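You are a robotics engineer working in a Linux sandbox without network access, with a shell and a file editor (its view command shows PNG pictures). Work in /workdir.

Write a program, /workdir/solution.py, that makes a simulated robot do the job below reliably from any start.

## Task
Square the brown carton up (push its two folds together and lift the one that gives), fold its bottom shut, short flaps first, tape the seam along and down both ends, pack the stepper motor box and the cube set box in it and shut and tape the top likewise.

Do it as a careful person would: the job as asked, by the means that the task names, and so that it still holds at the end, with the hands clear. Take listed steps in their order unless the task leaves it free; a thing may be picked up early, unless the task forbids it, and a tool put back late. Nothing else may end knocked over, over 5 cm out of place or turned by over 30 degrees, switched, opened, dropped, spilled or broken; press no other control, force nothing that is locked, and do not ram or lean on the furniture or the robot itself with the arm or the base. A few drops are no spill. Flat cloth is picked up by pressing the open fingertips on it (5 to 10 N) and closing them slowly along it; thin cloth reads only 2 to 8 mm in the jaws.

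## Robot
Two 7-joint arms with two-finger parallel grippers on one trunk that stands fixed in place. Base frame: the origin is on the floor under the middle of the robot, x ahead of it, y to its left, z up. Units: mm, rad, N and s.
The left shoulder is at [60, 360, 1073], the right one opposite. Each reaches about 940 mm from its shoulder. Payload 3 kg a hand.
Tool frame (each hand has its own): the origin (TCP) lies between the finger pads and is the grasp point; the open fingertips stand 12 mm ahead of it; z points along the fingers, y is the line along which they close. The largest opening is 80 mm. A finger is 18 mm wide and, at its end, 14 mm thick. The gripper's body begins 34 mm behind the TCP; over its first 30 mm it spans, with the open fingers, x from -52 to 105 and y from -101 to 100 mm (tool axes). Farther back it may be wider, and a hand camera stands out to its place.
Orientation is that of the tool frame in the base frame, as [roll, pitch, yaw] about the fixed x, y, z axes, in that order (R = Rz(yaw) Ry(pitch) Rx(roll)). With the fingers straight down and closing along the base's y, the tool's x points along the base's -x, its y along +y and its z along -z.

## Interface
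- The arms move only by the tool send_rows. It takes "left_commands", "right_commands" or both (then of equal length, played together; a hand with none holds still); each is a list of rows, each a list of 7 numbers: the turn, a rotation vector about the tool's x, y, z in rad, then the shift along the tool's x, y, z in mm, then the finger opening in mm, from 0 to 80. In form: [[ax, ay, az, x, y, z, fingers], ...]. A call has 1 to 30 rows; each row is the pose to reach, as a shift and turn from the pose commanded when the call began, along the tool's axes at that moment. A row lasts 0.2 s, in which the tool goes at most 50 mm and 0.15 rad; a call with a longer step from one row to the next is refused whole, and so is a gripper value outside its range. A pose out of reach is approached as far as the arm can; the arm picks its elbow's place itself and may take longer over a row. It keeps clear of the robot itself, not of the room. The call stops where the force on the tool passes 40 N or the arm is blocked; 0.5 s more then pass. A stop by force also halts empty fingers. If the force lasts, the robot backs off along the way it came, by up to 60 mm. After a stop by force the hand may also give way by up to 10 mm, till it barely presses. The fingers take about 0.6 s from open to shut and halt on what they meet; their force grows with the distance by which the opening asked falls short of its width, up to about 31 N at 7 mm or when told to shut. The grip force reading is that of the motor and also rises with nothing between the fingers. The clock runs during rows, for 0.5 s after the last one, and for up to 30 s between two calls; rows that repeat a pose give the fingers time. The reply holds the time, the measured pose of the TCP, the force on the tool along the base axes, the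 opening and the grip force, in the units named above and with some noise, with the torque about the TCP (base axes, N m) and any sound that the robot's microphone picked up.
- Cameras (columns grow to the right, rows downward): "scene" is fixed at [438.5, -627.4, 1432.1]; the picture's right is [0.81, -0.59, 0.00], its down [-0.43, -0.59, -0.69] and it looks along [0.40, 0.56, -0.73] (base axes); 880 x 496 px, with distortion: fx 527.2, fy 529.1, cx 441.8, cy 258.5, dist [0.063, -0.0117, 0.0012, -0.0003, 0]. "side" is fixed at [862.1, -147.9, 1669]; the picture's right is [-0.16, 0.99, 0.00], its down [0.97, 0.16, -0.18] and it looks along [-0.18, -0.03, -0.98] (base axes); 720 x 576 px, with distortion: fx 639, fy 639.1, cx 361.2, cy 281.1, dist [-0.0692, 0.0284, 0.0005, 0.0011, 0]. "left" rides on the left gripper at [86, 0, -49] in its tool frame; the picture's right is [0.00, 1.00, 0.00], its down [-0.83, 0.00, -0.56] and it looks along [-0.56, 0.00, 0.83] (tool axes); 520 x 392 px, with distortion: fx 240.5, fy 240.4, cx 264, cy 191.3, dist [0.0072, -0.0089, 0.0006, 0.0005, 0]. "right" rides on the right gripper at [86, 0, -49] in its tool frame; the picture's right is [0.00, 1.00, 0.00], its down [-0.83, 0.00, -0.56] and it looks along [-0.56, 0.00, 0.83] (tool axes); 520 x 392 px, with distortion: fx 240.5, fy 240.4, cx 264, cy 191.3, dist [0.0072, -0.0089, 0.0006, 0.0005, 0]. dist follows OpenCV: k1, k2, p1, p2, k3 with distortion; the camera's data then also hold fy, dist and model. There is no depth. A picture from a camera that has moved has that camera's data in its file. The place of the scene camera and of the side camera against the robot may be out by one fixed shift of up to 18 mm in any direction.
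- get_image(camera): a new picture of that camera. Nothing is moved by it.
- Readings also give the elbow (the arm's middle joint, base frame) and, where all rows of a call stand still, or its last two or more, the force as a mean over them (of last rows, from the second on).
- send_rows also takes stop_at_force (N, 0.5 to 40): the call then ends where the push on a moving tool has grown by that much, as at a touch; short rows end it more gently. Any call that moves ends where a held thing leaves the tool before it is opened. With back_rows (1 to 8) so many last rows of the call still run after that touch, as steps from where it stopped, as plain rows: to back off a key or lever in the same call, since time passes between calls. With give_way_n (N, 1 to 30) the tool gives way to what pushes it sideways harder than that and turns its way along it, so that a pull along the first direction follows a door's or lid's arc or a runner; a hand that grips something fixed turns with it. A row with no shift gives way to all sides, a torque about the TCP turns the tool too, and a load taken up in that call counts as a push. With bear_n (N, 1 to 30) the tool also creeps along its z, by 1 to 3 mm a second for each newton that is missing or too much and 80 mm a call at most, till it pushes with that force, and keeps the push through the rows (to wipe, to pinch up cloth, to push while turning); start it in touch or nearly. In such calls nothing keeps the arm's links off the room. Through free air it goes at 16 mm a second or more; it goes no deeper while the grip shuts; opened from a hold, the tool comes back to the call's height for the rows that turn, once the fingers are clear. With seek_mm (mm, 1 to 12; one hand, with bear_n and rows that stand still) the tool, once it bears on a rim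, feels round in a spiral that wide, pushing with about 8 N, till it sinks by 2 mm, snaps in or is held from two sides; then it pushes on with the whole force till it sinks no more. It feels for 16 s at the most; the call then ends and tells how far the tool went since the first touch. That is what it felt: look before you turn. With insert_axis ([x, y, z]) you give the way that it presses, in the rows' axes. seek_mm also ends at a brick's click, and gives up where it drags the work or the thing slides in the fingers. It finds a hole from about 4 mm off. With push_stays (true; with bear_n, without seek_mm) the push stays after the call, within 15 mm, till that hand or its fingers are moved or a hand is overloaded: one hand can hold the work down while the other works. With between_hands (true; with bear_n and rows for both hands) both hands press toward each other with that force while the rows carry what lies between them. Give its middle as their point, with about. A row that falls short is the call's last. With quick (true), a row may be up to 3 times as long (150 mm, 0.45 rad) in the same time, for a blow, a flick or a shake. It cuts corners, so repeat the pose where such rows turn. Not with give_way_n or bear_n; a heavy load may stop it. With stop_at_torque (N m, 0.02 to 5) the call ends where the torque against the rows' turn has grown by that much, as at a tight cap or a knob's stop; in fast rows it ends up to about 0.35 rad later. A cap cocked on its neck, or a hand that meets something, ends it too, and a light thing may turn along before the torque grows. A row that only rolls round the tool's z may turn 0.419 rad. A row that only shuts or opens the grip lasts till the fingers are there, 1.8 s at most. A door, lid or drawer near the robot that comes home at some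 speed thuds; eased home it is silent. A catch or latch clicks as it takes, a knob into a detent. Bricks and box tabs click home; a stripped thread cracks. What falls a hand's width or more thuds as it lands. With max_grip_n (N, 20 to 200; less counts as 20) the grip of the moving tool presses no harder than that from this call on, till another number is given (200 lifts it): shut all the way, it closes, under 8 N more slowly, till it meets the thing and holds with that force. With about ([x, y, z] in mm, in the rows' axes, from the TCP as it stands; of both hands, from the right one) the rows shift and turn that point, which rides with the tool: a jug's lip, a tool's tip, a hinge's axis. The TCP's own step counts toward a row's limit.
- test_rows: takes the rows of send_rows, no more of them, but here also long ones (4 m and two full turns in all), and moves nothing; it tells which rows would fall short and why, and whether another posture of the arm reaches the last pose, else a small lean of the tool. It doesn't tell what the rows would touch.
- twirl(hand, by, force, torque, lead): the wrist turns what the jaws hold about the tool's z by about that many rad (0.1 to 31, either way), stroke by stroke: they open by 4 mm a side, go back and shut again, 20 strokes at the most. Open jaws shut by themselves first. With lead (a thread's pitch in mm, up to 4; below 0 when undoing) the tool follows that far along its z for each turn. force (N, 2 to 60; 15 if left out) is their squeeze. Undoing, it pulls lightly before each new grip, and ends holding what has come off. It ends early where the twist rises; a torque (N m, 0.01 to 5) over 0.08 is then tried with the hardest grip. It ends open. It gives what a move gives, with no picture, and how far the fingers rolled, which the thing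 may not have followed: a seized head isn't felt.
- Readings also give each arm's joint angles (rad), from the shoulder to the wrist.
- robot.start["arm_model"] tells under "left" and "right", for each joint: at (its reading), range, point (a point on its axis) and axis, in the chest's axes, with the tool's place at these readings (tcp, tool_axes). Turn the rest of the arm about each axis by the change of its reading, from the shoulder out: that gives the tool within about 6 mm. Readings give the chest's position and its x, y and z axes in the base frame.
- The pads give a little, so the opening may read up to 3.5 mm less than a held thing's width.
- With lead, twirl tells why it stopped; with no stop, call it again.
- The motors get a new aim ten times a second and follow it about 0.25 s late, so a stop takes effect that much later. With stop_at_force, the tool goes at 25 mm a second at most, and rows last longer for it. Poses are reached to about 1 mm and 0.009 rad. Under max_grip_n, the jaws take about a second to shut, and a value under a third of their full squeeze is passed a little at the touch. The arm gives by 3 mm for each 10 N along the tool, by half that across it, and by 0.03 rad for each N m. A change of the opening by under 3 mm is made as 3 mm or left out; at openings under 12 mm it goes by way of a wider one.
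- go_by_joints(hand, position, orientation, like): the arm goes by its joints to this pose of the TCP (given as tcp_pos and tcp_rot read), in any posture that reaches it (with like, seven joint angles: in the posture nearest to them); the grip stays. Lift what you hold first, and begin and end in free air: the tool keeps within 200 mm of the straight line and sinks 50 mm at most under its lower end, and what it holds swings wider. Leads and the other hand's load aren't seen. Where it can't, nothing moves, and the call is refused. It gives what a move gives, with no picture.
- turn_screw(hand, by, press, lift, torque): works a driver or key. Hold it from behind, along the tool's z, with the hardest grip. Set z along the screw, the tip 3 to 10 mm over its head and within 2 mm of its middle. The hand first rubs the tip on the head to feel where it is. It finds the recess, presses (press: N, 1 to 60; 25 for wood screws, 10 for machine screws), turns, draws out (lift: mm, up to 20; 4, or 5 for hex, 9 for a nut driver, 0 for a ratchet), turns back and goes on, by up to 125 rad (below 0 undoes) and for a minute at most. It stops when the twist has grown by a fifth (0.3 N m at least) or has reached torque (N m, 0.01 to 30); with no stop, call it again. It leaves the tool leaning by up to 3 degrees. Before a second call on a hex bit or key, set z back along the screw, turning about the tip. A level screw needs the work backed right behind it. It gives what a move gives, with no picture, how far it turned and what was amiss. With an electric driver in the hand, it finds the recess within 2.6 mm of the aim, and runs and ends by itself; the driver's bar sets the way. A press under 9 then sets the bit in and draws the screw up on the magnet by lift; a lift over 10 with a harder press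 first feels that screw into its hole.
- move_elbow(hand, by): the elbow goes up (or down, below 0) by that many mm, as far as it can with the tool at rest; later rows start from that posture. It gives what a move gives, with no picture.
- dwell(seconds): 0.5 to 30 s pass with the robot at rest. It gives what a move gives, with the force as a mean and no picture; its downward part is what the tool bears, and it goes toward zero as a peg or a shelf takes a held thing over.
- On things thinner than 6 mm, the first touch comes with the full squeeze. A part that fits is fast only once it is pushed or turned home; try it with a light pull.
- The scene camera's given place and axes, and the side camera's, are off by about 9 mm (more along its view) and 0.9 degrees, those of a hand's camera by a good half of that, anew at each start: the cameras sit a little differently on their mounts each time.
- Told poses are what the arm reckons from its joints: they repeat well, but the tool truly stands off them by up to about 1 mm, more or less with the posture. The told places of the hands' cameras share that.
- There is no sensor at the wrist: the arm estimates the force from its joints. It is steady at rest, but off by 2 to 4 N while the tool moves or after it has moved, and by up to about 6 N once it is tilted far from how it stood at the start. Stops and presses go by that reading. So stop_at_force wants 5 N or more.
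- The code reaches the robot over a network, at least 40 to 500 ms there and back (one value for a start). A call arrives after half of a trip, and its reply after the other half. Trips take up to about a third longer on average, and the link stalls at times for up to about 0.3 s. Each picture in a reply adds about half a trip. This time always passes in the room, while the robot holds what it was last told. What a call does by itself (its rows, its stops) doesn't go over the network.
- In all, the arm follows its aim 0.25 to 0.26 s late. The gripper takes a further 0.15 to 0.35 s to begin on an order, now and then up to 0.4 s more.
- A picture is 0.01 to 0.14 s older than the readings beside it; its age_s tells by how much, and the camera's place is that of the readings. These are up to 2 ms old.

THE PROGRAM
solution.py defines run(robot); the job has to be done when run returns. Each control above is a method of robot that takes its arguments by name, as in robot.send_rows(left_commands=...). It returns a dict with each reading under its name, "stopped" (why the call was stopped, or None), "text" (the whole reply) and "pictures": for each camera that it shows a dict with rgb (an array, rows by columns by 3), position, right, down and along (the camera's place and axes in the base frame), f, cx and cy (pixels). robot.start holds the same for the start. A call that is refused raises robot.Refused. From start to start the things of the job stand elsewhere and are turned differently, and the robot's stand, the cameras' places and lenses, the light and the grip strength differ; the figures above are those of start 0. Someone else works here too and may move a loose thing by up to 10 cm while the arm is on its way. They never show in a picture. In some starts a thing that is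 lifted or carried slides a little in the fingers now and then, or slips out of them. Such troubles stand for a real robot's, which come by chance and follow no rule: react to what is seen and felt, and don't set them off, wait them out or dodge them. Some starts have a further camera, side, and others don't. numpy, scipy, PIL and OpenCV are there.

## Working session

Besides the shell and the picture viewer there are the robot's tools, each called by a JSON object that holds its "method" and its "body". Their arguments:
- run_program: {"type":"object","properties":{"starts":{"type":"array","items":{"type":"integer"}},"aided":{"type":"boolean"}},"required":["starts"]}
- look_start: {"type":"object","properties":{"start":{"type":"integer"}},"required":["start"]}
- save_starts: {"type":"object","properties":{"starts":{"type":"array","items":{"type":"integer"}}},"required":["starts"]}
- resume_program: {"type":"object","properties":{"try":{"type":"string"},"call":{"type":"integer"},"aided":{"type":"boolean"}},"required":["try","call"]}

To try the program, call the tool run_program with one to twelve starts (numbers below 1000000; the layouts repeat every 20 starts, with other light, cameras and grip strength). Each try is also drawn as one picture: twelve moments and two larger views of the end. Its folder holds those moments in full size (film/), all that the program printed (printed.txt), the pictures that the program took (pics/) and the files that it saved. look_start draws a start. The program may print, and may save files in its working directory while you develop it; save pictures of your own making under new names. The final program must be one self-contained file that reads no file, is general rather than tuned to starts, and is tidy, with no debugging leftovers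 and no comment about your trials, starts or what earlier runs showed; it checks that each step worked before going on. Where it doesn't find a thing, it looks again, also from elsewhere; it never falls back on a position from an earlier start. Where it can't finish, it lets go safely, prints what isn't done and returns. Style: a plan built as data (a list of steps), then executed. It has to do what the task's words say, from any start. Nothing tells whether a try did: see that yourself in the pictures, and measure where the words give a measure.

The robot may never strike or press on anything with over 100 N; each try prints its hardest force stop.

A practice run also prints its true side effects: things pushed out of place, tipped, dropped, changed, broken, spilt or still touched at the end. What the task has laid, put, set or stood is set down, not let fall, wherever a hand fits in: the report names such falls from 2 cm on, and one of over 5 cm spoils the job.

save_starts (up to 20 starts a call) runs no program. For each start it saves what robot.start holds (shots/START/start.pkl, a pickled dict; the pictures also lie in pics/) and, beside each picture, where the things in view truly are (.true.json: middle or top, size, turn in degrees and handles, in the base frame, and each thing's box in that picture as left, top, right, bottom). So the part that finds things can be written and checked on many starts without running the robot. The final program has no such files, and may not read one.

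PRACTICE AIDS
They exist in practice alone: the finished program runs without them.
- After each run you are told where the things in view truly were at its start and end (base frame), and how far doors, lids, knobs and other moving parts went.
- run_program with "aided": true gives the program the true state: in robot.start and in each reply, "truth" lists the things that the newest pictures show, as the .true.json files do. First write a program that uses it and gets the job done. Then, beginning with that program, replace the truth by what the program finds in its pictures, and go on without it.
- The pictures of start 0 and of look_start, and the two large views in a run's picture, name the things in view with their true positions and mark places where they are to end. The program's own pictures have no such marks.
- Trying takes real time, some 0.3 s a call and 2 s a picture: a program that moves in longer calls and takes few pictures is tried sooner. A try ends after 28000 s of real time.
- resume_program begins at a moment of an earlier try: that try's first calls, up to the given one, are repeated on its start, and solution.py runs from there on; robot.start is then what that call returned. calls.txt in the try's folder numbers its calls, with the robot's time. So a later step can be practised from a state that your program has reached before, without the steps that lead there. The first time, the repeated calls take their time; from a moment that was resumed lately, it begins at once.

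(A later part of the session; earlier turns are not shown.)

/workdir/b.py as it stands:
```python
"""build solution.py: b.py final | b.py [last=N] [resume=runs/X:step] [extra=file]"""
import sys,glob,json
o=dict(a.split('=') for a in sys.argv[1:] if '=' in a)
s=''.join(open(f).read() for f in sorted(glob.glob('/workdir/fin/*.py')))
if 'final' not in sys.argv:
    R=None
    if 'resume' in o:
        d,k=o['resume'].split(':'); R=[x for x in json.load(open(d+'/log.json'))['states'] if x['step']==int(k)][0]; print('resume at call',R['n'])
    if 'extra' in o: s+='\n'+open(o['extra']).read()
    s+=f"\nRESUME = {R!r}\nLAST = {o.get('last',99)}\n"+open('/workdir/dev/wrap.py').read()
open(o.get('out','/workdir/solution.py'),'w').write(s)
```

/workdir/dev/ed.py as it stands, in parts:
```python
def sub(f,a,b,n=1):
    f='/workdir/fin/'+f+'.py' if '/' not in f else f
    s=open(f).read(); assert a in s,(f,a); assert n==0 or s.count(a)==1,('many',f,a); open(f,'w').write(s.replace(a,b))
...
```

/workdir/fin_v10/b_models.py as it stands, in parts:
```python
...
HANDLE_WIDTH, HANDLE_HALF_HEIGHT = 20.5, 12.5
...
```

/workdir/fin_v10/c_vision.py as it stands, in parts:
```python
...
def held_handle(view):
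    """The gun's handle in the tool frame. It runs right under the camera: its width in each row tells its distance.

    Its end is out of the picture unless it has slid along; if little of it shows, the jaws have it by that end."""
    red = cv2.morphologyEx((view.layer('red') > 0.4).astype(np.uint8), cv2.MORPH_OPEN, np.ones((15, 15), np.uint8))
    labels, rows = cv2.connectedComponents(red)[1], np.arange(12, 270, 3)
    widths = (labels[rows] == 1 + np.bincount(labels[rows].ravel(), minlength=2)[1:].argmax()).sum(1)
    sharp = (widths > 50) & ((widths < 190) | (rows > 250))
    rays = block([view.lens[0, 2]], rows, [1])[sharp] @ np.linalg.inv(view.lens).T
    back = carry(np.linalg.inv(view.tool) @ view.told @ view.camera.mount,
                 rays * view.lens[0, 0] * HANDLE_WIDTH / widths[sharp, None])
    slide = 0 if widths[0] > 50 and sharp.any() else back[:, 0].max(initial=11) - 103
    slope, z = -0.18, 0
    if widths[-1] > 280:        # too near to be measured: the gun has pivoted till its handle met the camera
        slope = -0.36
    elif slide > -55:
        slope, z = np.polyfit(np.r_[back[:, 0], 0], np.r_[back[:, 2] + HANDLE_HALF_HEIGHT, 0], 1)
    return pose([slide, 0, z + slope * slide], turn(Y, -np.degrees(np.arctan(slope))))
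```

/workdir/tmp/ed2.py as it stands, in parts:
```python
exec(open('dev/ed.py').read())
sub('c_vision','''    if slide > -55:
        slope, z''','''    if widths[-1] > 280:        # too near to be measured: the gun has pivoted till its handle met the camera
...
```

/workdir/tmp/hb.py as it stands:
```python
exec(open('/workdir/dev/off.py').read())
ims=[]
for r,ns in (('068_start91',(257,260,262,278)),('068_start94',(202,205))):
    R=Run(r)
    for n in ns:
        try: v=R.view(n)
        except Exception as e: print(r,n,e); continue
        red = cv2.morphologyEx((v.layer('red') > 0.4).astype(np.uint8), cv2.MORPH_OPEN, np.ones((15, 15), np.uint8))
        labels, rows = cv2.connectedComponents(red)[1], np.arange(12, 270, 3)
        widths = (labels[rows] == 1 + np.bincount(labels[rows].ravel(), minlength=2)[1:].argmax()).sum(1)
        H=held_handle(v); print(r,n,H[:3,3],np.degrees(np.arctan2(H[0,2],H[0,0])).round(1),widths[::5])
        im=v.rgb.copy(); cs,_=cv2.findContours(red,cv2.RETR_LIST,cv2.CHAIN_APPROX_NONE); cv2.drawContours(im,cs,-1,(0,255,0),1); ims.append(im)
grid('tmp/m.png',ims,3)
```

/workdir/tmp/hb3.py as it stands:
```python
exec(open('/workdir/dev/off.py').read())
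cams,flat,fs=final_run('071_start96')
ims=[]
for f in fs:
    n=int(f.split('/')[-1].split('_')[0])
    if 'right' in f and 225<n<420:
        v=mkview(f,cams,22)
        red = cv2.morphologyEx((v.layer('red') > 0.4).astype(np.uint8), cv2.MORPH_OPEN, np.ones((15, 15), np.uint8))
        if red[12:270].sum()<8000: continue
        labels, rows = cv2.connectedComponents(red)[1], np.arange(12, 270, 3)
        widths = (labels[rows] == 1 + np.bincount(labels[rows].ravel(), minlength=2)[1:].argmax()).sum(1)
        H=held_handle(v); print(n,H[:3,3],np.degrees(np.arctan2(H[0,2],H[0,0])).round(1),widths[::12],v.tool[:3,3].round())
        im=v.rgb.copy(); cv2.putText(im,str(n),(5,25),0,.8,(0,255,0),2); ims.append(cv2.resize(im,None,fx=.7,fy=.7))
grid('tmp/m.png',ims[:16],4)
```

```bash
cd /workdir && cat > tmp/ed3.py <<'E'
exec(open('dev/ed.py').read())
sub('c_vision','''    if widths[-1] > 280:        # too near to be measured: the gun has pivoted till its handle met the camera
        slope = -0.36
    elif slide > -55:
        slope, z = np.polyfit(np.r_[back[:, 0], 0], np.r_[back[:, 2] + HANDLE_HALF_HEIGHT, 0], 1)
''','''    if slide > -55:
        slope, z = np.polyfit(np.r_[back[:, 0], 0], np.r_[back[:, 2] + HANDLE_HALF_HEIGHT, 0], 1)
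        slope -= 0.0027 * max(widths[-1] - 295, 0)      # right before the lens, it is nearer than its width says
''')
E
python tmp/ed3.py && python tmp/hb.py | cut -c1-60 && python tmp/hb3.py | cut -c1-70 | head -10; cat runs/067_start93/printed.txt; sed -n 28,75p runs/067_start93/calls.txt | tr '\n' ';' | cut -c1-1500; ls runs/067_start93/pics | head -60 | tr '\n' ' '; cat fin/f_boxes.py
```

```text
068_start91 257 [ 0.  0. -0.] 11.3 [394 390 387 383 377 368 
068_start91 260 [ 0.  0. -0.] 21.2 [395 391 387 384 376 367 
068_start91 262 [ 0.  0. -0.] 21.3 [395 391 387 384 377 368 
068_start91 278 [ 0.  0. -0.] 21.9 [391 387 384 380 377 371 
068_start94 202 [0.   0.   0.59] 10.5 [253 244 235 227 218 2
068_start94 205 [0. 0. 0.] 20.3 [396 392 389 385 375 366 358
231 [0.   0.   0.05] -44.9 [52 47 43 38 35 31  0  0] [ 744. -702.  878
235 [ 0.  0. -0.] 10.1 [399 380 353 332 311 280 239 195] [ 763. -700. 
238 [ 0.    0.   -0.01] 13.7 [403 385 362 344 334 327 318 299] [ 712. 
240 [ 0.    0.   -0.01] 13.7 [402 386 364 346 334 327 319 298] [ 850. 
251 [ 0.    0.   -0.01] 13.8 [396 388 369 350 339 330 321 301] [ 813. 
262 [ 0.    0.   -0.01] 14.0 [403 385 363 345 335 328 319 300] [377. -
304 [ 0.  0. -0.] 13.1 [406 383 360 344 331 320 308 277] [ 712. -268. 
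305 [ 0.  0. -0.] 13.1 [406 383 360 344 331 320 308 277] [ 712. -269. 
308 [ 0.    0.   -0.01] 13.2 [402 385 362 344 334 321 310 282] [ 763. 
352 [0.   0.   0.04] -45.1 [51 47 43 39 34 31  0  0] [ 745. -703.  879
Trouble (move the boxes out of the way): stopped in row 3 (left hand): the force on the tool passed its limit at 42 N (the readings are from after the stop).
The carton is packed, shut and taped.
28 33.6 s test_rows;29 36.4 s send_rows;30 36.6 s get_image;31 37.3 s test_rows;32 39.3 s send_rows;33 39.5 s get_image;34 43.4 s send_rows;35 43.7 s test_rows;36 44.1 s test_rows;37 47.9 s send_rows;38 48.2 s get_image;39 49.4 s send_rows;40 52.4 s send_rows;41 54.8 s send_rows;42 58.2 s send_rows;43 59.6 s send_rows;44 61.8 s send_rows;45 63.0 s send_rows;46 65.6 s send_rows;47 66.7 s go_by_joints;48 67.7 s go_by_joints;49 68.0 s test_rows;50 68.4 s test_rows;51 68.7 s test_rows;52 72.9 s send_rows;53 73.1 s get_image;54 74.0 s test_rows;55 78.1 s send_rows;56 78.4 s get_image;57 79.3 s test_rows;58 81.8 s send_rows;59 82.2 s get_image;60 86.0 s send_rows;61 86.4 s test_rows;62 90.7 s send_rows;63 90.9 s get_image;64 94.3 s send_rows;65 97.5 s send_rows;66 97.8 s test_rows;67 99.3 s send_rows;68 101.9 s send_rows;69 102.2 s get_image;70 105.3 s send_rows;71 105.6 s test_rows;72 106.0 s test_rows;73 109.6 s send_rows;74 109.8 s get_image;75 111.0 s send_rows;
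000_left.json 000_left.png 000_right.json 000_right.png 000_scene.json 000_scene.png 000_side.json 000_side.png 003_left.json 003_left.png 004_right.json 004_right.png 008_left.json 008_left.png 009_right.json 009_right.png 012_left.json 012_left.png 013_right.json 013_right.png 017_left.json 017_left.png 018_right.json 018_right.png 022_left.json 022_left.png 023_right.json 023_right.png 026_left.json 026_left.png 027_right.json 027_right.png 035_left.json 035_left.png 038_left.json 038_left.png 044_left.json 044_left.png 064_right.json 064_right.png 068_left.json 068_left.png 071_left.json 071_left.png 076_left.json 076_left.png 084_left.json 084_left.png 090_left.json 090_left.png 103_left.json 103_left.png 112_right.json 112_right.png 115_right.json 115_right.png 123_left.json 123_left.png 124_right.json 124_right.png # ---------------------------------------------------------------- the two boxes

def obstacles(job, name):
    """The bench, the things on it but this box, and all that may stand at its back."""
    back = max(job.near_edge + 310, job.boxes[name].x + 65)
    others = [box for other, box in job.boxes.items() if other != name]
    return ([job.bench_block(), block((back, 1400), (-900, 180), (0, 1300))]
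            + job.carton.parts() + placed(job.gun, GUN_BODY) + [part for box in others for part in box.parts()])


def free(job, name, grip, box):
    """Whether the open hand at this grip, and the box at this place, keep clear of everything."""
    around = obstacles(job, name)
    return (clearance(placed(grip, hand_shape(80)), around + box.parts()) > 4
            and clearance(box.parts(), around[1:]) > 0)


def shifting_grips(box):
    """Grips in the box's frame, upright ones first; the leaning ones reach farther."""
    for lean, quarter in itertools.product((0, 20, -30, -45, -55), range(4)):
        side, (along, across) = heading(90 * quarter), box.size[:2][::-1 if quarter % 2 else 1]
        if across < 72:
            place = side * np.clip(lean / 30, -1, 1) * (along / 2 - 16) + Z * max(box.size[2] - 14, 21)
            yield pose(place, leaning(side, lean))


def come_to_box(job, hand, name, hover, opening):
    """Go over the box and see that it is still there."""
    box = job.boxes[name]
    job.travel(grips={hand: 80}, **{hand: hover})
    seen, worth = refit_box(name, box, [job.view(hand)])
    if worth < 0.55 or flat_distance((seen.x, seen.y), (box.x, box.y)) > 12 or abs(seen.yaw - box.yaw) > 10:
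        raise Trouble(f'the {name} is not where it was')
    job.boxes[name], job.arms.grip[hand] = seen, opening
    return seen


def take_box(job, hand, name, grip):
    """Take the box by a grip that is given in its frame."""
    arms, box = job.arms, job.boxes[name]
    seen = come_to_box(job, hand, name, moved(box.frame() @ grip, 70 * Z), 80)
    arms.move(**{hand: moved(seen.frame() @ grip, 55 * Z)})
    if arms.move(step=5, touch=12, **{hand: seen.frame() @ grip}):
        raise Trouble(f'the fingers met something over the {name}')
    arms.jaws(**{hand: 0})
    if abs(arms.opening(hand) + 1 - np.abs(grip[:3, 1]) @ box.size) > 6:
        raise Trouble(f'the grip on the {name} is bad')


def carry_box(job, hand, name, way, **how):
    """Move the held box; if it is lost, note where to look for it."""
    width = job.arms.opening(hand)
    try:
        job.arms.move(settle=1, **how, **{hand: way})
        if job.arms.opening(hand) < width - 8:
            raise Trouble(f'the {name} has left the fingers')
    finally:
        x, y, _ = job.arms.at(hand)[:3, 3]
        job.boxes[name] = replace(job.boxes[name], x=x, y=y)


def stowed(job, name):
    box = job.boxes[name]
    return (job.left_end - 75 < box.y < job.left_end - 25 and box.x < 815 and abs(wrap(box.yaw, 180)) < 20)


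def places_for(job, hand, name):
    """Where to put a box: along the bench's left end or, failing that, nearer to the left hand."""
    box = job.boxes[name]
    xs = sorted(np.linspace(job.near_edge + 55, 795, 5), key=lambda x: -abs(x - (job.near_edge + 850) / 2))
    ends = [replace(box, x=x, y=job.left_end - 48, yaw=yaw) for x in xs for yaw in (0, 180)] * (hand == 'left')
    now = flat_distance((box.x, box.y), SHOULDER['left'])
    between = [replace(box, x=x, y=y) for y in range(200, -41, -40) for x in xs
               if flat_distance((x, y), SHOULDER['left']) < min(now - 40, 750)]
    return [place for place in ends + between
            if all(flat_distance((place.x, place.y), (other.x, other.y)) > 115
                   for key, other in job.boxes.items() if key != name)]


def shift_box(job, name):
    """Move the box to or toward its waiting place, if a hand can; tell whether one could."""
    box, arms = job.boxes[name], job.arms
    job.rest(*HANDS)
    for hand, grip in itertools.product(HANDS, shifting_grips(box)):
        start = box.frame() @ grip
        way = job.over(hand, moved(start, 70 * Z)) + [start]
        if not (within_arm(hand, start) and free(job, name, start, box) and arms.reaches(**{hand: way})):
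            continue
        for place in places_for(job, hand, name):
            end = place.frame() @ grip
            if not (within_arm(hand, end) and free(job, name, end, place)):
                continue
            path, around = line(hand, start, end, 10), obstacles(job, name)[2:]
            load = hand_shape(80) + placed(np.linalg.inv(start), box.parts())
            lift = next((rise for rise in (20, 45, 70, 100) if all(
                clearance(placed(moved(T, rise * Z), load), around) > 8 for T in path)), job.headroom() - job.bench)
            across = [moved(start, lift * Z), moved(end, lift * Z), moved(end, 8 * Z)]
            if arms.reaches(**{hand: way + across + [end]}):
                take_box(job, hand, name, grip)
                carry_box(job, hand, name, [moved(arms.aim[hand], lift * Z)] + across[1:], step=25)
                carry_box(job, hand, name, moved(end, Z), step=4)
                arms.jaws(**{hand: 80})
                job.boxes[name] = place
                job.see_box(name)
                return True
    return False


def draw_box_nearer(job, name):
    """Press on a box that no grip reaches and slide it toward the left hand; tell whether a hand could."""
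    box, arms = job.boxes[name], job.arms
    top = carry(box.frame(), Z * box.size[2])
    spots = ((35, 0), (44, 0), (44, 0.4), (44, 0.8), (50, 0.85))     # the lean, and how far toward the nearest corner
    for (lean, share), hand, off in itertools.product(spots, HANDS, (-25, 0, -60, 25)):
        side = heading(yaw_of(SHOULDER[hand] - top))
        corner = max(box.parts()[0][1::2], key=lambda point: point @ side)
        start = fingertip(top + share * (corner - top), leaning(side, lean), 1)
        pull = 100 * heading(yaw_of(SHOULDER['left'] - top) + off)
        places = [replace(box, x=box.x + k * pull[0], y=box.y + k * pull[1]) for k in (0, 0.5, 1)]
        way = [moved(start, -8 * Z), moved(start, pull - 8 * Z)]
        if (all(free(job, name, moved(start, 6 * Z + k * pull), place) for k, place in zip((0, 0.5, 1), places))
                and within_arm(hand, start) and arms.reaches(**{hand: job.over(hand, start) + way})):
            come_to_box(job, hand, name, moved(start, 50 * Z), 0)
            arms.move(step=6, settle=2, **{hand: way[0]})
            arms.move(step=10, settle=2, **{hand: way[1]})
            job.boxes[name] = places[-1]
            job.see_box(name)
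            return True
    return False


def stow_boxes(job):
    """Set both boxes down along the bench's left end, where they are out of the way."""
    for name in job.boxes:
        job.see_box(name)
    for _ in range(6):
        astray = sorted((name for name in job.boxes if not stowed(job, name)), key=lambda name: -job.boxes[name].y)
        if not astray:
            return
        if not any(move(job, name) for move in (shift_box, draw_box_nearer) for name in astray):
            raise Trouble('no hand can take the ' + ' or the '.join(astray))
    raise Trouble('the boxes are still in the way')


def box_inside(job, name):
    """Whether the box shows in the carton, seen from above."""
    mouth = job.carton.mouth()
    inside = carry(mouth, block(range(-95, 96, 5), range(-65, 66, 5), [-45]))[None]
    for view in job.look({'left': orbit(carry(mouth, -60 * Z), job.carton.yaw + 40, 83, 280)}):
        if sample(view.layer(BOX_COLOUR[name]), view.project(inside)).mean() > 0.04:
            job.boxes[name] = replace(job.boxes[name], x=job.carton.x, y=job.carton.y)
            return True
    return False


def pack(job, name, end):
    """Lower the box into this end (1 far, -1 near) of the carton, with the camera toward the other.

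    The hand's body comes to rest on the long flaps, so a low box is held by one end and goes in aslant."""
    arms = job.arms
    if box_inside(job, name):
        return
    for _ in range(3):
        box = job.see_box(name)
        job.rest(*HANDS)
        offset, lean = (5, 0) if box.size[2] > 45 else (box.size[0] / 2 - 14, 18)
        grips = [fingertip(side * offset + Z * (box.size[2] - 12.5), leaning(side, lean)) for side in (X, -X)]
        grips = [grip for grip in grips
                 if free(job, name, box.frame() @ grip, box) and job.reaches(left=box.frame() @ grip)]
        if grips or not shift_box(job, name):
            break
    if not grips:
        raise Trouble(f'the left hand cannot take the {name}')
    mouth = job.carton.mouth()
    inside = mouth @ pose([end * (43 - offset), 0, 0], leaning(-end * X))
    take_box(job, 'left', name, max(grips, key=lambda grip: (box.frame() @ grip)[:3, 0] @ inside[:3, 0]))
    carry_box(job, 'left', name, job.over('left', moved(inside, 20 * Z), hang=box.size[2] + 15), step=30)
    carry_box(job, 'left', name, moved(inside, -39 * Z), step=6)
    arms.jaws(left=min(arms.opening('left') + 20, 80))
    arms.move(left=moved(inside, 30 * Z), step=15)
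    if not box_inside(job, name):
        raise Trouble(f'the {name} is not seen in the carton')
```

```bash
cd /workdir && sed -n 1,115p fin/d_arms.py; cat fin/k_plan.py
```

```text
# ---------------------------------------------------------------- moving

HANDS = ('left', 'right')
SIDE = {'left': 1, 'right': -1}
SHOULDER = {hand: np.array([60.0, 360.0 * SIDE[hand], 1073.0]) for hand in HANDS}
WRIST_MIDDLE = {'left': -65, 'right': 40}       # the middle of the yaws that each wrist can take
DOWN = leaning(-X)
REST = {hand: pose([500, 360 * SIDE[hand], 1080], DOWN) for hand in HANDS}
EASY_JOINTS = [0.0, -0.3, 0.0, 2.4, 0.0, 1.1, 0.0]


def coordinates(hand, T):
    """A pose as position, tilt from straight down and yaw; a line in these never overwinds the wrist."""
    axis = np.cross(-Z, T[:3, 2])
    tilt = axis * np.arctan2(np.linalg.norm(axis), -T[2, 2]) / (np.linalg.norm(axis) + 1e-9)
    yaw = yaw_of(Rotation.from_rotvec(-tilt).apply(-T[:3, 0]))
    return np.r_[T[:3, 3], np.degrees(tilt), WRIST_MIDDLE[hand] + wrap(yaw - WRIST_MIDDLE[hand])]


def line(hand, start, end, count):
    """So many poses from just after start to end."""
    return [pose(c[:3], Rotation.from_rotvec(np.radians(c[3:6])).as_matrix() @ turn(Z, c[6]) @ DOWN)
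            for c in np.linspace(coordinates(hand, start), coordinates(hand, end), count + 1)[1:]]


def within_arm(hand, T):
    """A first, rough test of reach."""
    return np.linalg.norm(T[:3, 3] - 210 * T[:3, 2] - SHOULDER[hand]) < 790


class Arms:
    """Both arms. A way is a pose or a list of poses; the hands pass those of their ways together."""

    def __init__(self, robot):
        self.robot, self.reply, self.sounds = robot, robot.start, []
        self.aim = {hand: self.at(hand) for hand in HANDS}
        self.grip = {hand: min(max(self.opening(hand), 0), 80) for hand in HANDS}

    def at(self, hand):
        return pose(self.reply[hand + '_tcp_pos'],
                    Rotation.from_euler('xyz', self.reply[hand + '_tcp_rot']).as_matrix())

    def force(self, hand):
        return np.array(self.reply[hand + '_contact_force'])

    def opening(self, hand):
        return self.reply[hand + '_opening']

    def paths(self, ways, step, spin):
        """The ways cut into steps of at most so many mm and degrees."""
        ways = {hand: way if isinstance(way, list) else [way] for hand, way in ways.items()}
        paths = {hand: [self.aim[hand]] for hand in ways}
        for k in range(max(map(len, ways.values()))):
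            legs = {hand: (paths[hand][-1], way[min(k, len(way) - 1)]) for hand, way in ways.items()}
            spans = [coordinates(hand, end) - coordinates(hand, start) for hand, (start, end) in legs.items()]
            count = max(max(np.linalg.norm(d[:3]) / step, (np.linalg.norm(d[3:6]) + abs(d[6])) / spin) for d in spans)
            for hand, leg in legs.items():
                paths[hand] += line(hand, *leg, int(np.ceil(count - 1e-3)))
        return {hand: path[1:] for hand, path in paths.items()}

    def commands(self, paths):
        rows = {}
        for hand, path in paths.items():
            steps = [np.linalg.inv(self.aim[hand]) @ T for T in path]
            rows[hand + '_commands'] = [np.r_[Rotation.from_matrix(T[:3, :3]).as_rotvec(), T[:3, 3],
                                              self.grip[hand]].tolist() for T in steps]
        return rows

    def reaches(self, **ways):
        paths = {hand: path or [self.aim[hand]] for hand, path in self.paths(ways, 250, 45).items()}
        try:
            return self.robot.test_rows(**self.commands(paths))['text'].startswith('every row is in reach')
        except self.robot.Refused:
            return False

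    def move(self, step=40, spin=8, settle=0, grips=None, touch=None, **ways):
        """Follow the ways. With touch (N), stop at such a push and tell whether there was one."""
        self.grip.update(grips or {})
        paths = self.paths(ways, step, spin)
        for hand, path in paths.items():
            path += (path or [self.aim[hand]])[-1:] * settle
        for first in range(0, max(map(len, paths.values())), 30):
            part = {hand: path[first:first + 30] for hand, path in paths.items()}
            self.hear(self.robot.send_rows(**self.commands(part), **({'stop_at_force': touch} if touch else {})))
            stopped = self.reply['stopped'] or ('out of reach' in self.reply['text'] and 'a pose is out of reach')
            if stopped:
                self.aim.update({hand: self.at(hand) for hand in paths})
                if touch and 'as was asked' in stopped:
                    return True
                raise Trouble(stopped.split(';')[0])
            self.aim.update({hand: path[-1] for hand, path in part.items()})
        return False

    def hear(self, reply):
        self.reply = reply
        self.sounds += [word for text in reply['text'].split('\n') if text.startswith('heard')
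                        for word in text.replace(',', ' ').split()[1:]]

    def jaws(self, **grips):
        self.move(settle=5, grips=grips, **{hand: self.aim[hand] for hand in grips})

    def wait(self, seconds):
        self.hear(self.robot.dwell(seconds=seconds))

    def ease(self, hand, T):
        """Take an easy posture at this pose, which also makes the aim exact again."""
        try:
            self.hear(self.robot.go_by_joints(
                hand=hand, position=T[:3, 3].tolist(), like=EASY_JOINTS,
                orientation=Rotation.from_matrix(T[:3, :3]).as_euler('xyz').tolist()))
        except self.robot.Refused:
            return
        self.aim[hand] = self.at(hand) if self.reply['stopped'] else T


# ---------------------------------------------------------------- the plan

@dataclass(frozen=True)
class Step:
    name: str
    act: callable
    args: tuple = ()
    tries: int = 4
    back: int = 0       # how many of the steps before it are repeated if it goes wrong


PLAN = [
    Step('find the things', survey),
    Step('move the boxes out of the way', stow_boxes, tries=6),
    Step('slide the flat carton into reach', slide_flat_carton),
    Step('square the carton', square, back=1),
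    Step('stand it bottom up', stand),
    Step('spread the long bottom flaps', spread_long_flaps),
    Step('fold the short bottom flaps', fold_short_flaps, (True,)),
    Step('fold the long bottom flaps', fold_long_flaps, (False,)),
    Step('ready the gun for the bottom', ready_gun, tries=6),
    Step('tape the bottom', tape, tries=6, back=1),
    Step('leave the gun in its place', return_gun, tries=6),
    Step('check the bottom tape', check_tape, back=3),
    Step('turn the carton over', turn_over),
    Step('spread the long top flaps', spread_long_flaps),
    Step('pack the stepper motor box', pack, (STEPPER, -1), tries=6),
    Step('pack the cube set box', pack, (CUBE, 1), tries=6),
    Step('fold the short top flaps', fold_short_flaps, (False,)),
    Step('fold the long top flaps', fold_long_flaps, (True,)),
    Step('ready the gun for the top', ready_gun, tries=6),
    Step('tape the top', tape, tries=6, back=1),
    Step('leave the gun in its place again', return_gun, tries=6),
    Step('check the top tape', check_tape, back=3),
]


def let_go(job, hands):
    if min(map(job.arms.opening, hands)) < 78:
        job.arms.jaws(**{hand: min(job.arms.opening(hand) + 20, 80) for hand in hands})
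    job.rest(*hands)


def withdraw(job):
    """Put the gun back if it is in hand, let go, and take the hands up and away: together, or else one by one."""
    arms = job.arms
    for _ in range(3):
        if job.gun_hold is not None and arms.opening('right') > 15:
            attempt('taking the gun away', take_gun_away, job)
    if job.gun_hold is not None:
        job.gun, job.gun_hold = arms.at('right') @ np.linalg.inv(job.gun_hold), None
    for hands in (HANDS, ['right'], ['left'], ['right']):
        if attempt('letting go', let_go, job, hands) and all(np.allclose(arms.aim[h], REST[h]) for h in HANDS):
            break
    for hand in HANDS:
        if arms.aim[hand][2, 3] > job.headroom() - 60:
            arms.ease(hand, REST[hand])


def carry_out(job, step, again):
    """Do a step; if it is done again, the carton may have shifted."""
    if again and job.carton:
        job.see_carton()
    step.act(job, *step.args)


def run(robot):
    job, index, failures, done = Job(robot), 0, Counter(), True
    while index < len(PLAN):
        step = PLAN[index]
        done = attempt(step.name, carry_out, job, step, not done)
        withdraw(job)
        failures[step] += not done
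        if failures[step] == step.tries:
            print('Not done: ' + '; '.join(left.name for left in PLAN[index:]) + '.')
            return
        index += 1 if done else -step.back
    print('The carton is packed, shut and taped.')
```

```bash
cd /workdir && python b.py final && cp solution.py solution_072.py && rm -rf fin_v11 && cp -r fin fin_v11 && awk 'length>120' solution.py | wc -l && python -c "import ast;ast.parse(open('solution.py').read())" && diff solution_071.py solution.py
```

```text
0
663,665c663
<     if widths[-1] > 280:        # too near to be measured: the gun has pivoted till its handle met the camera
<         slope = -0.36
<     elif slide > -55:
---
>     if slide > -55:
666a665
>         slope -= 0.0027 * max(widths[-1] - 295, 0)      # right before the lens, it is nearer than its width says
```

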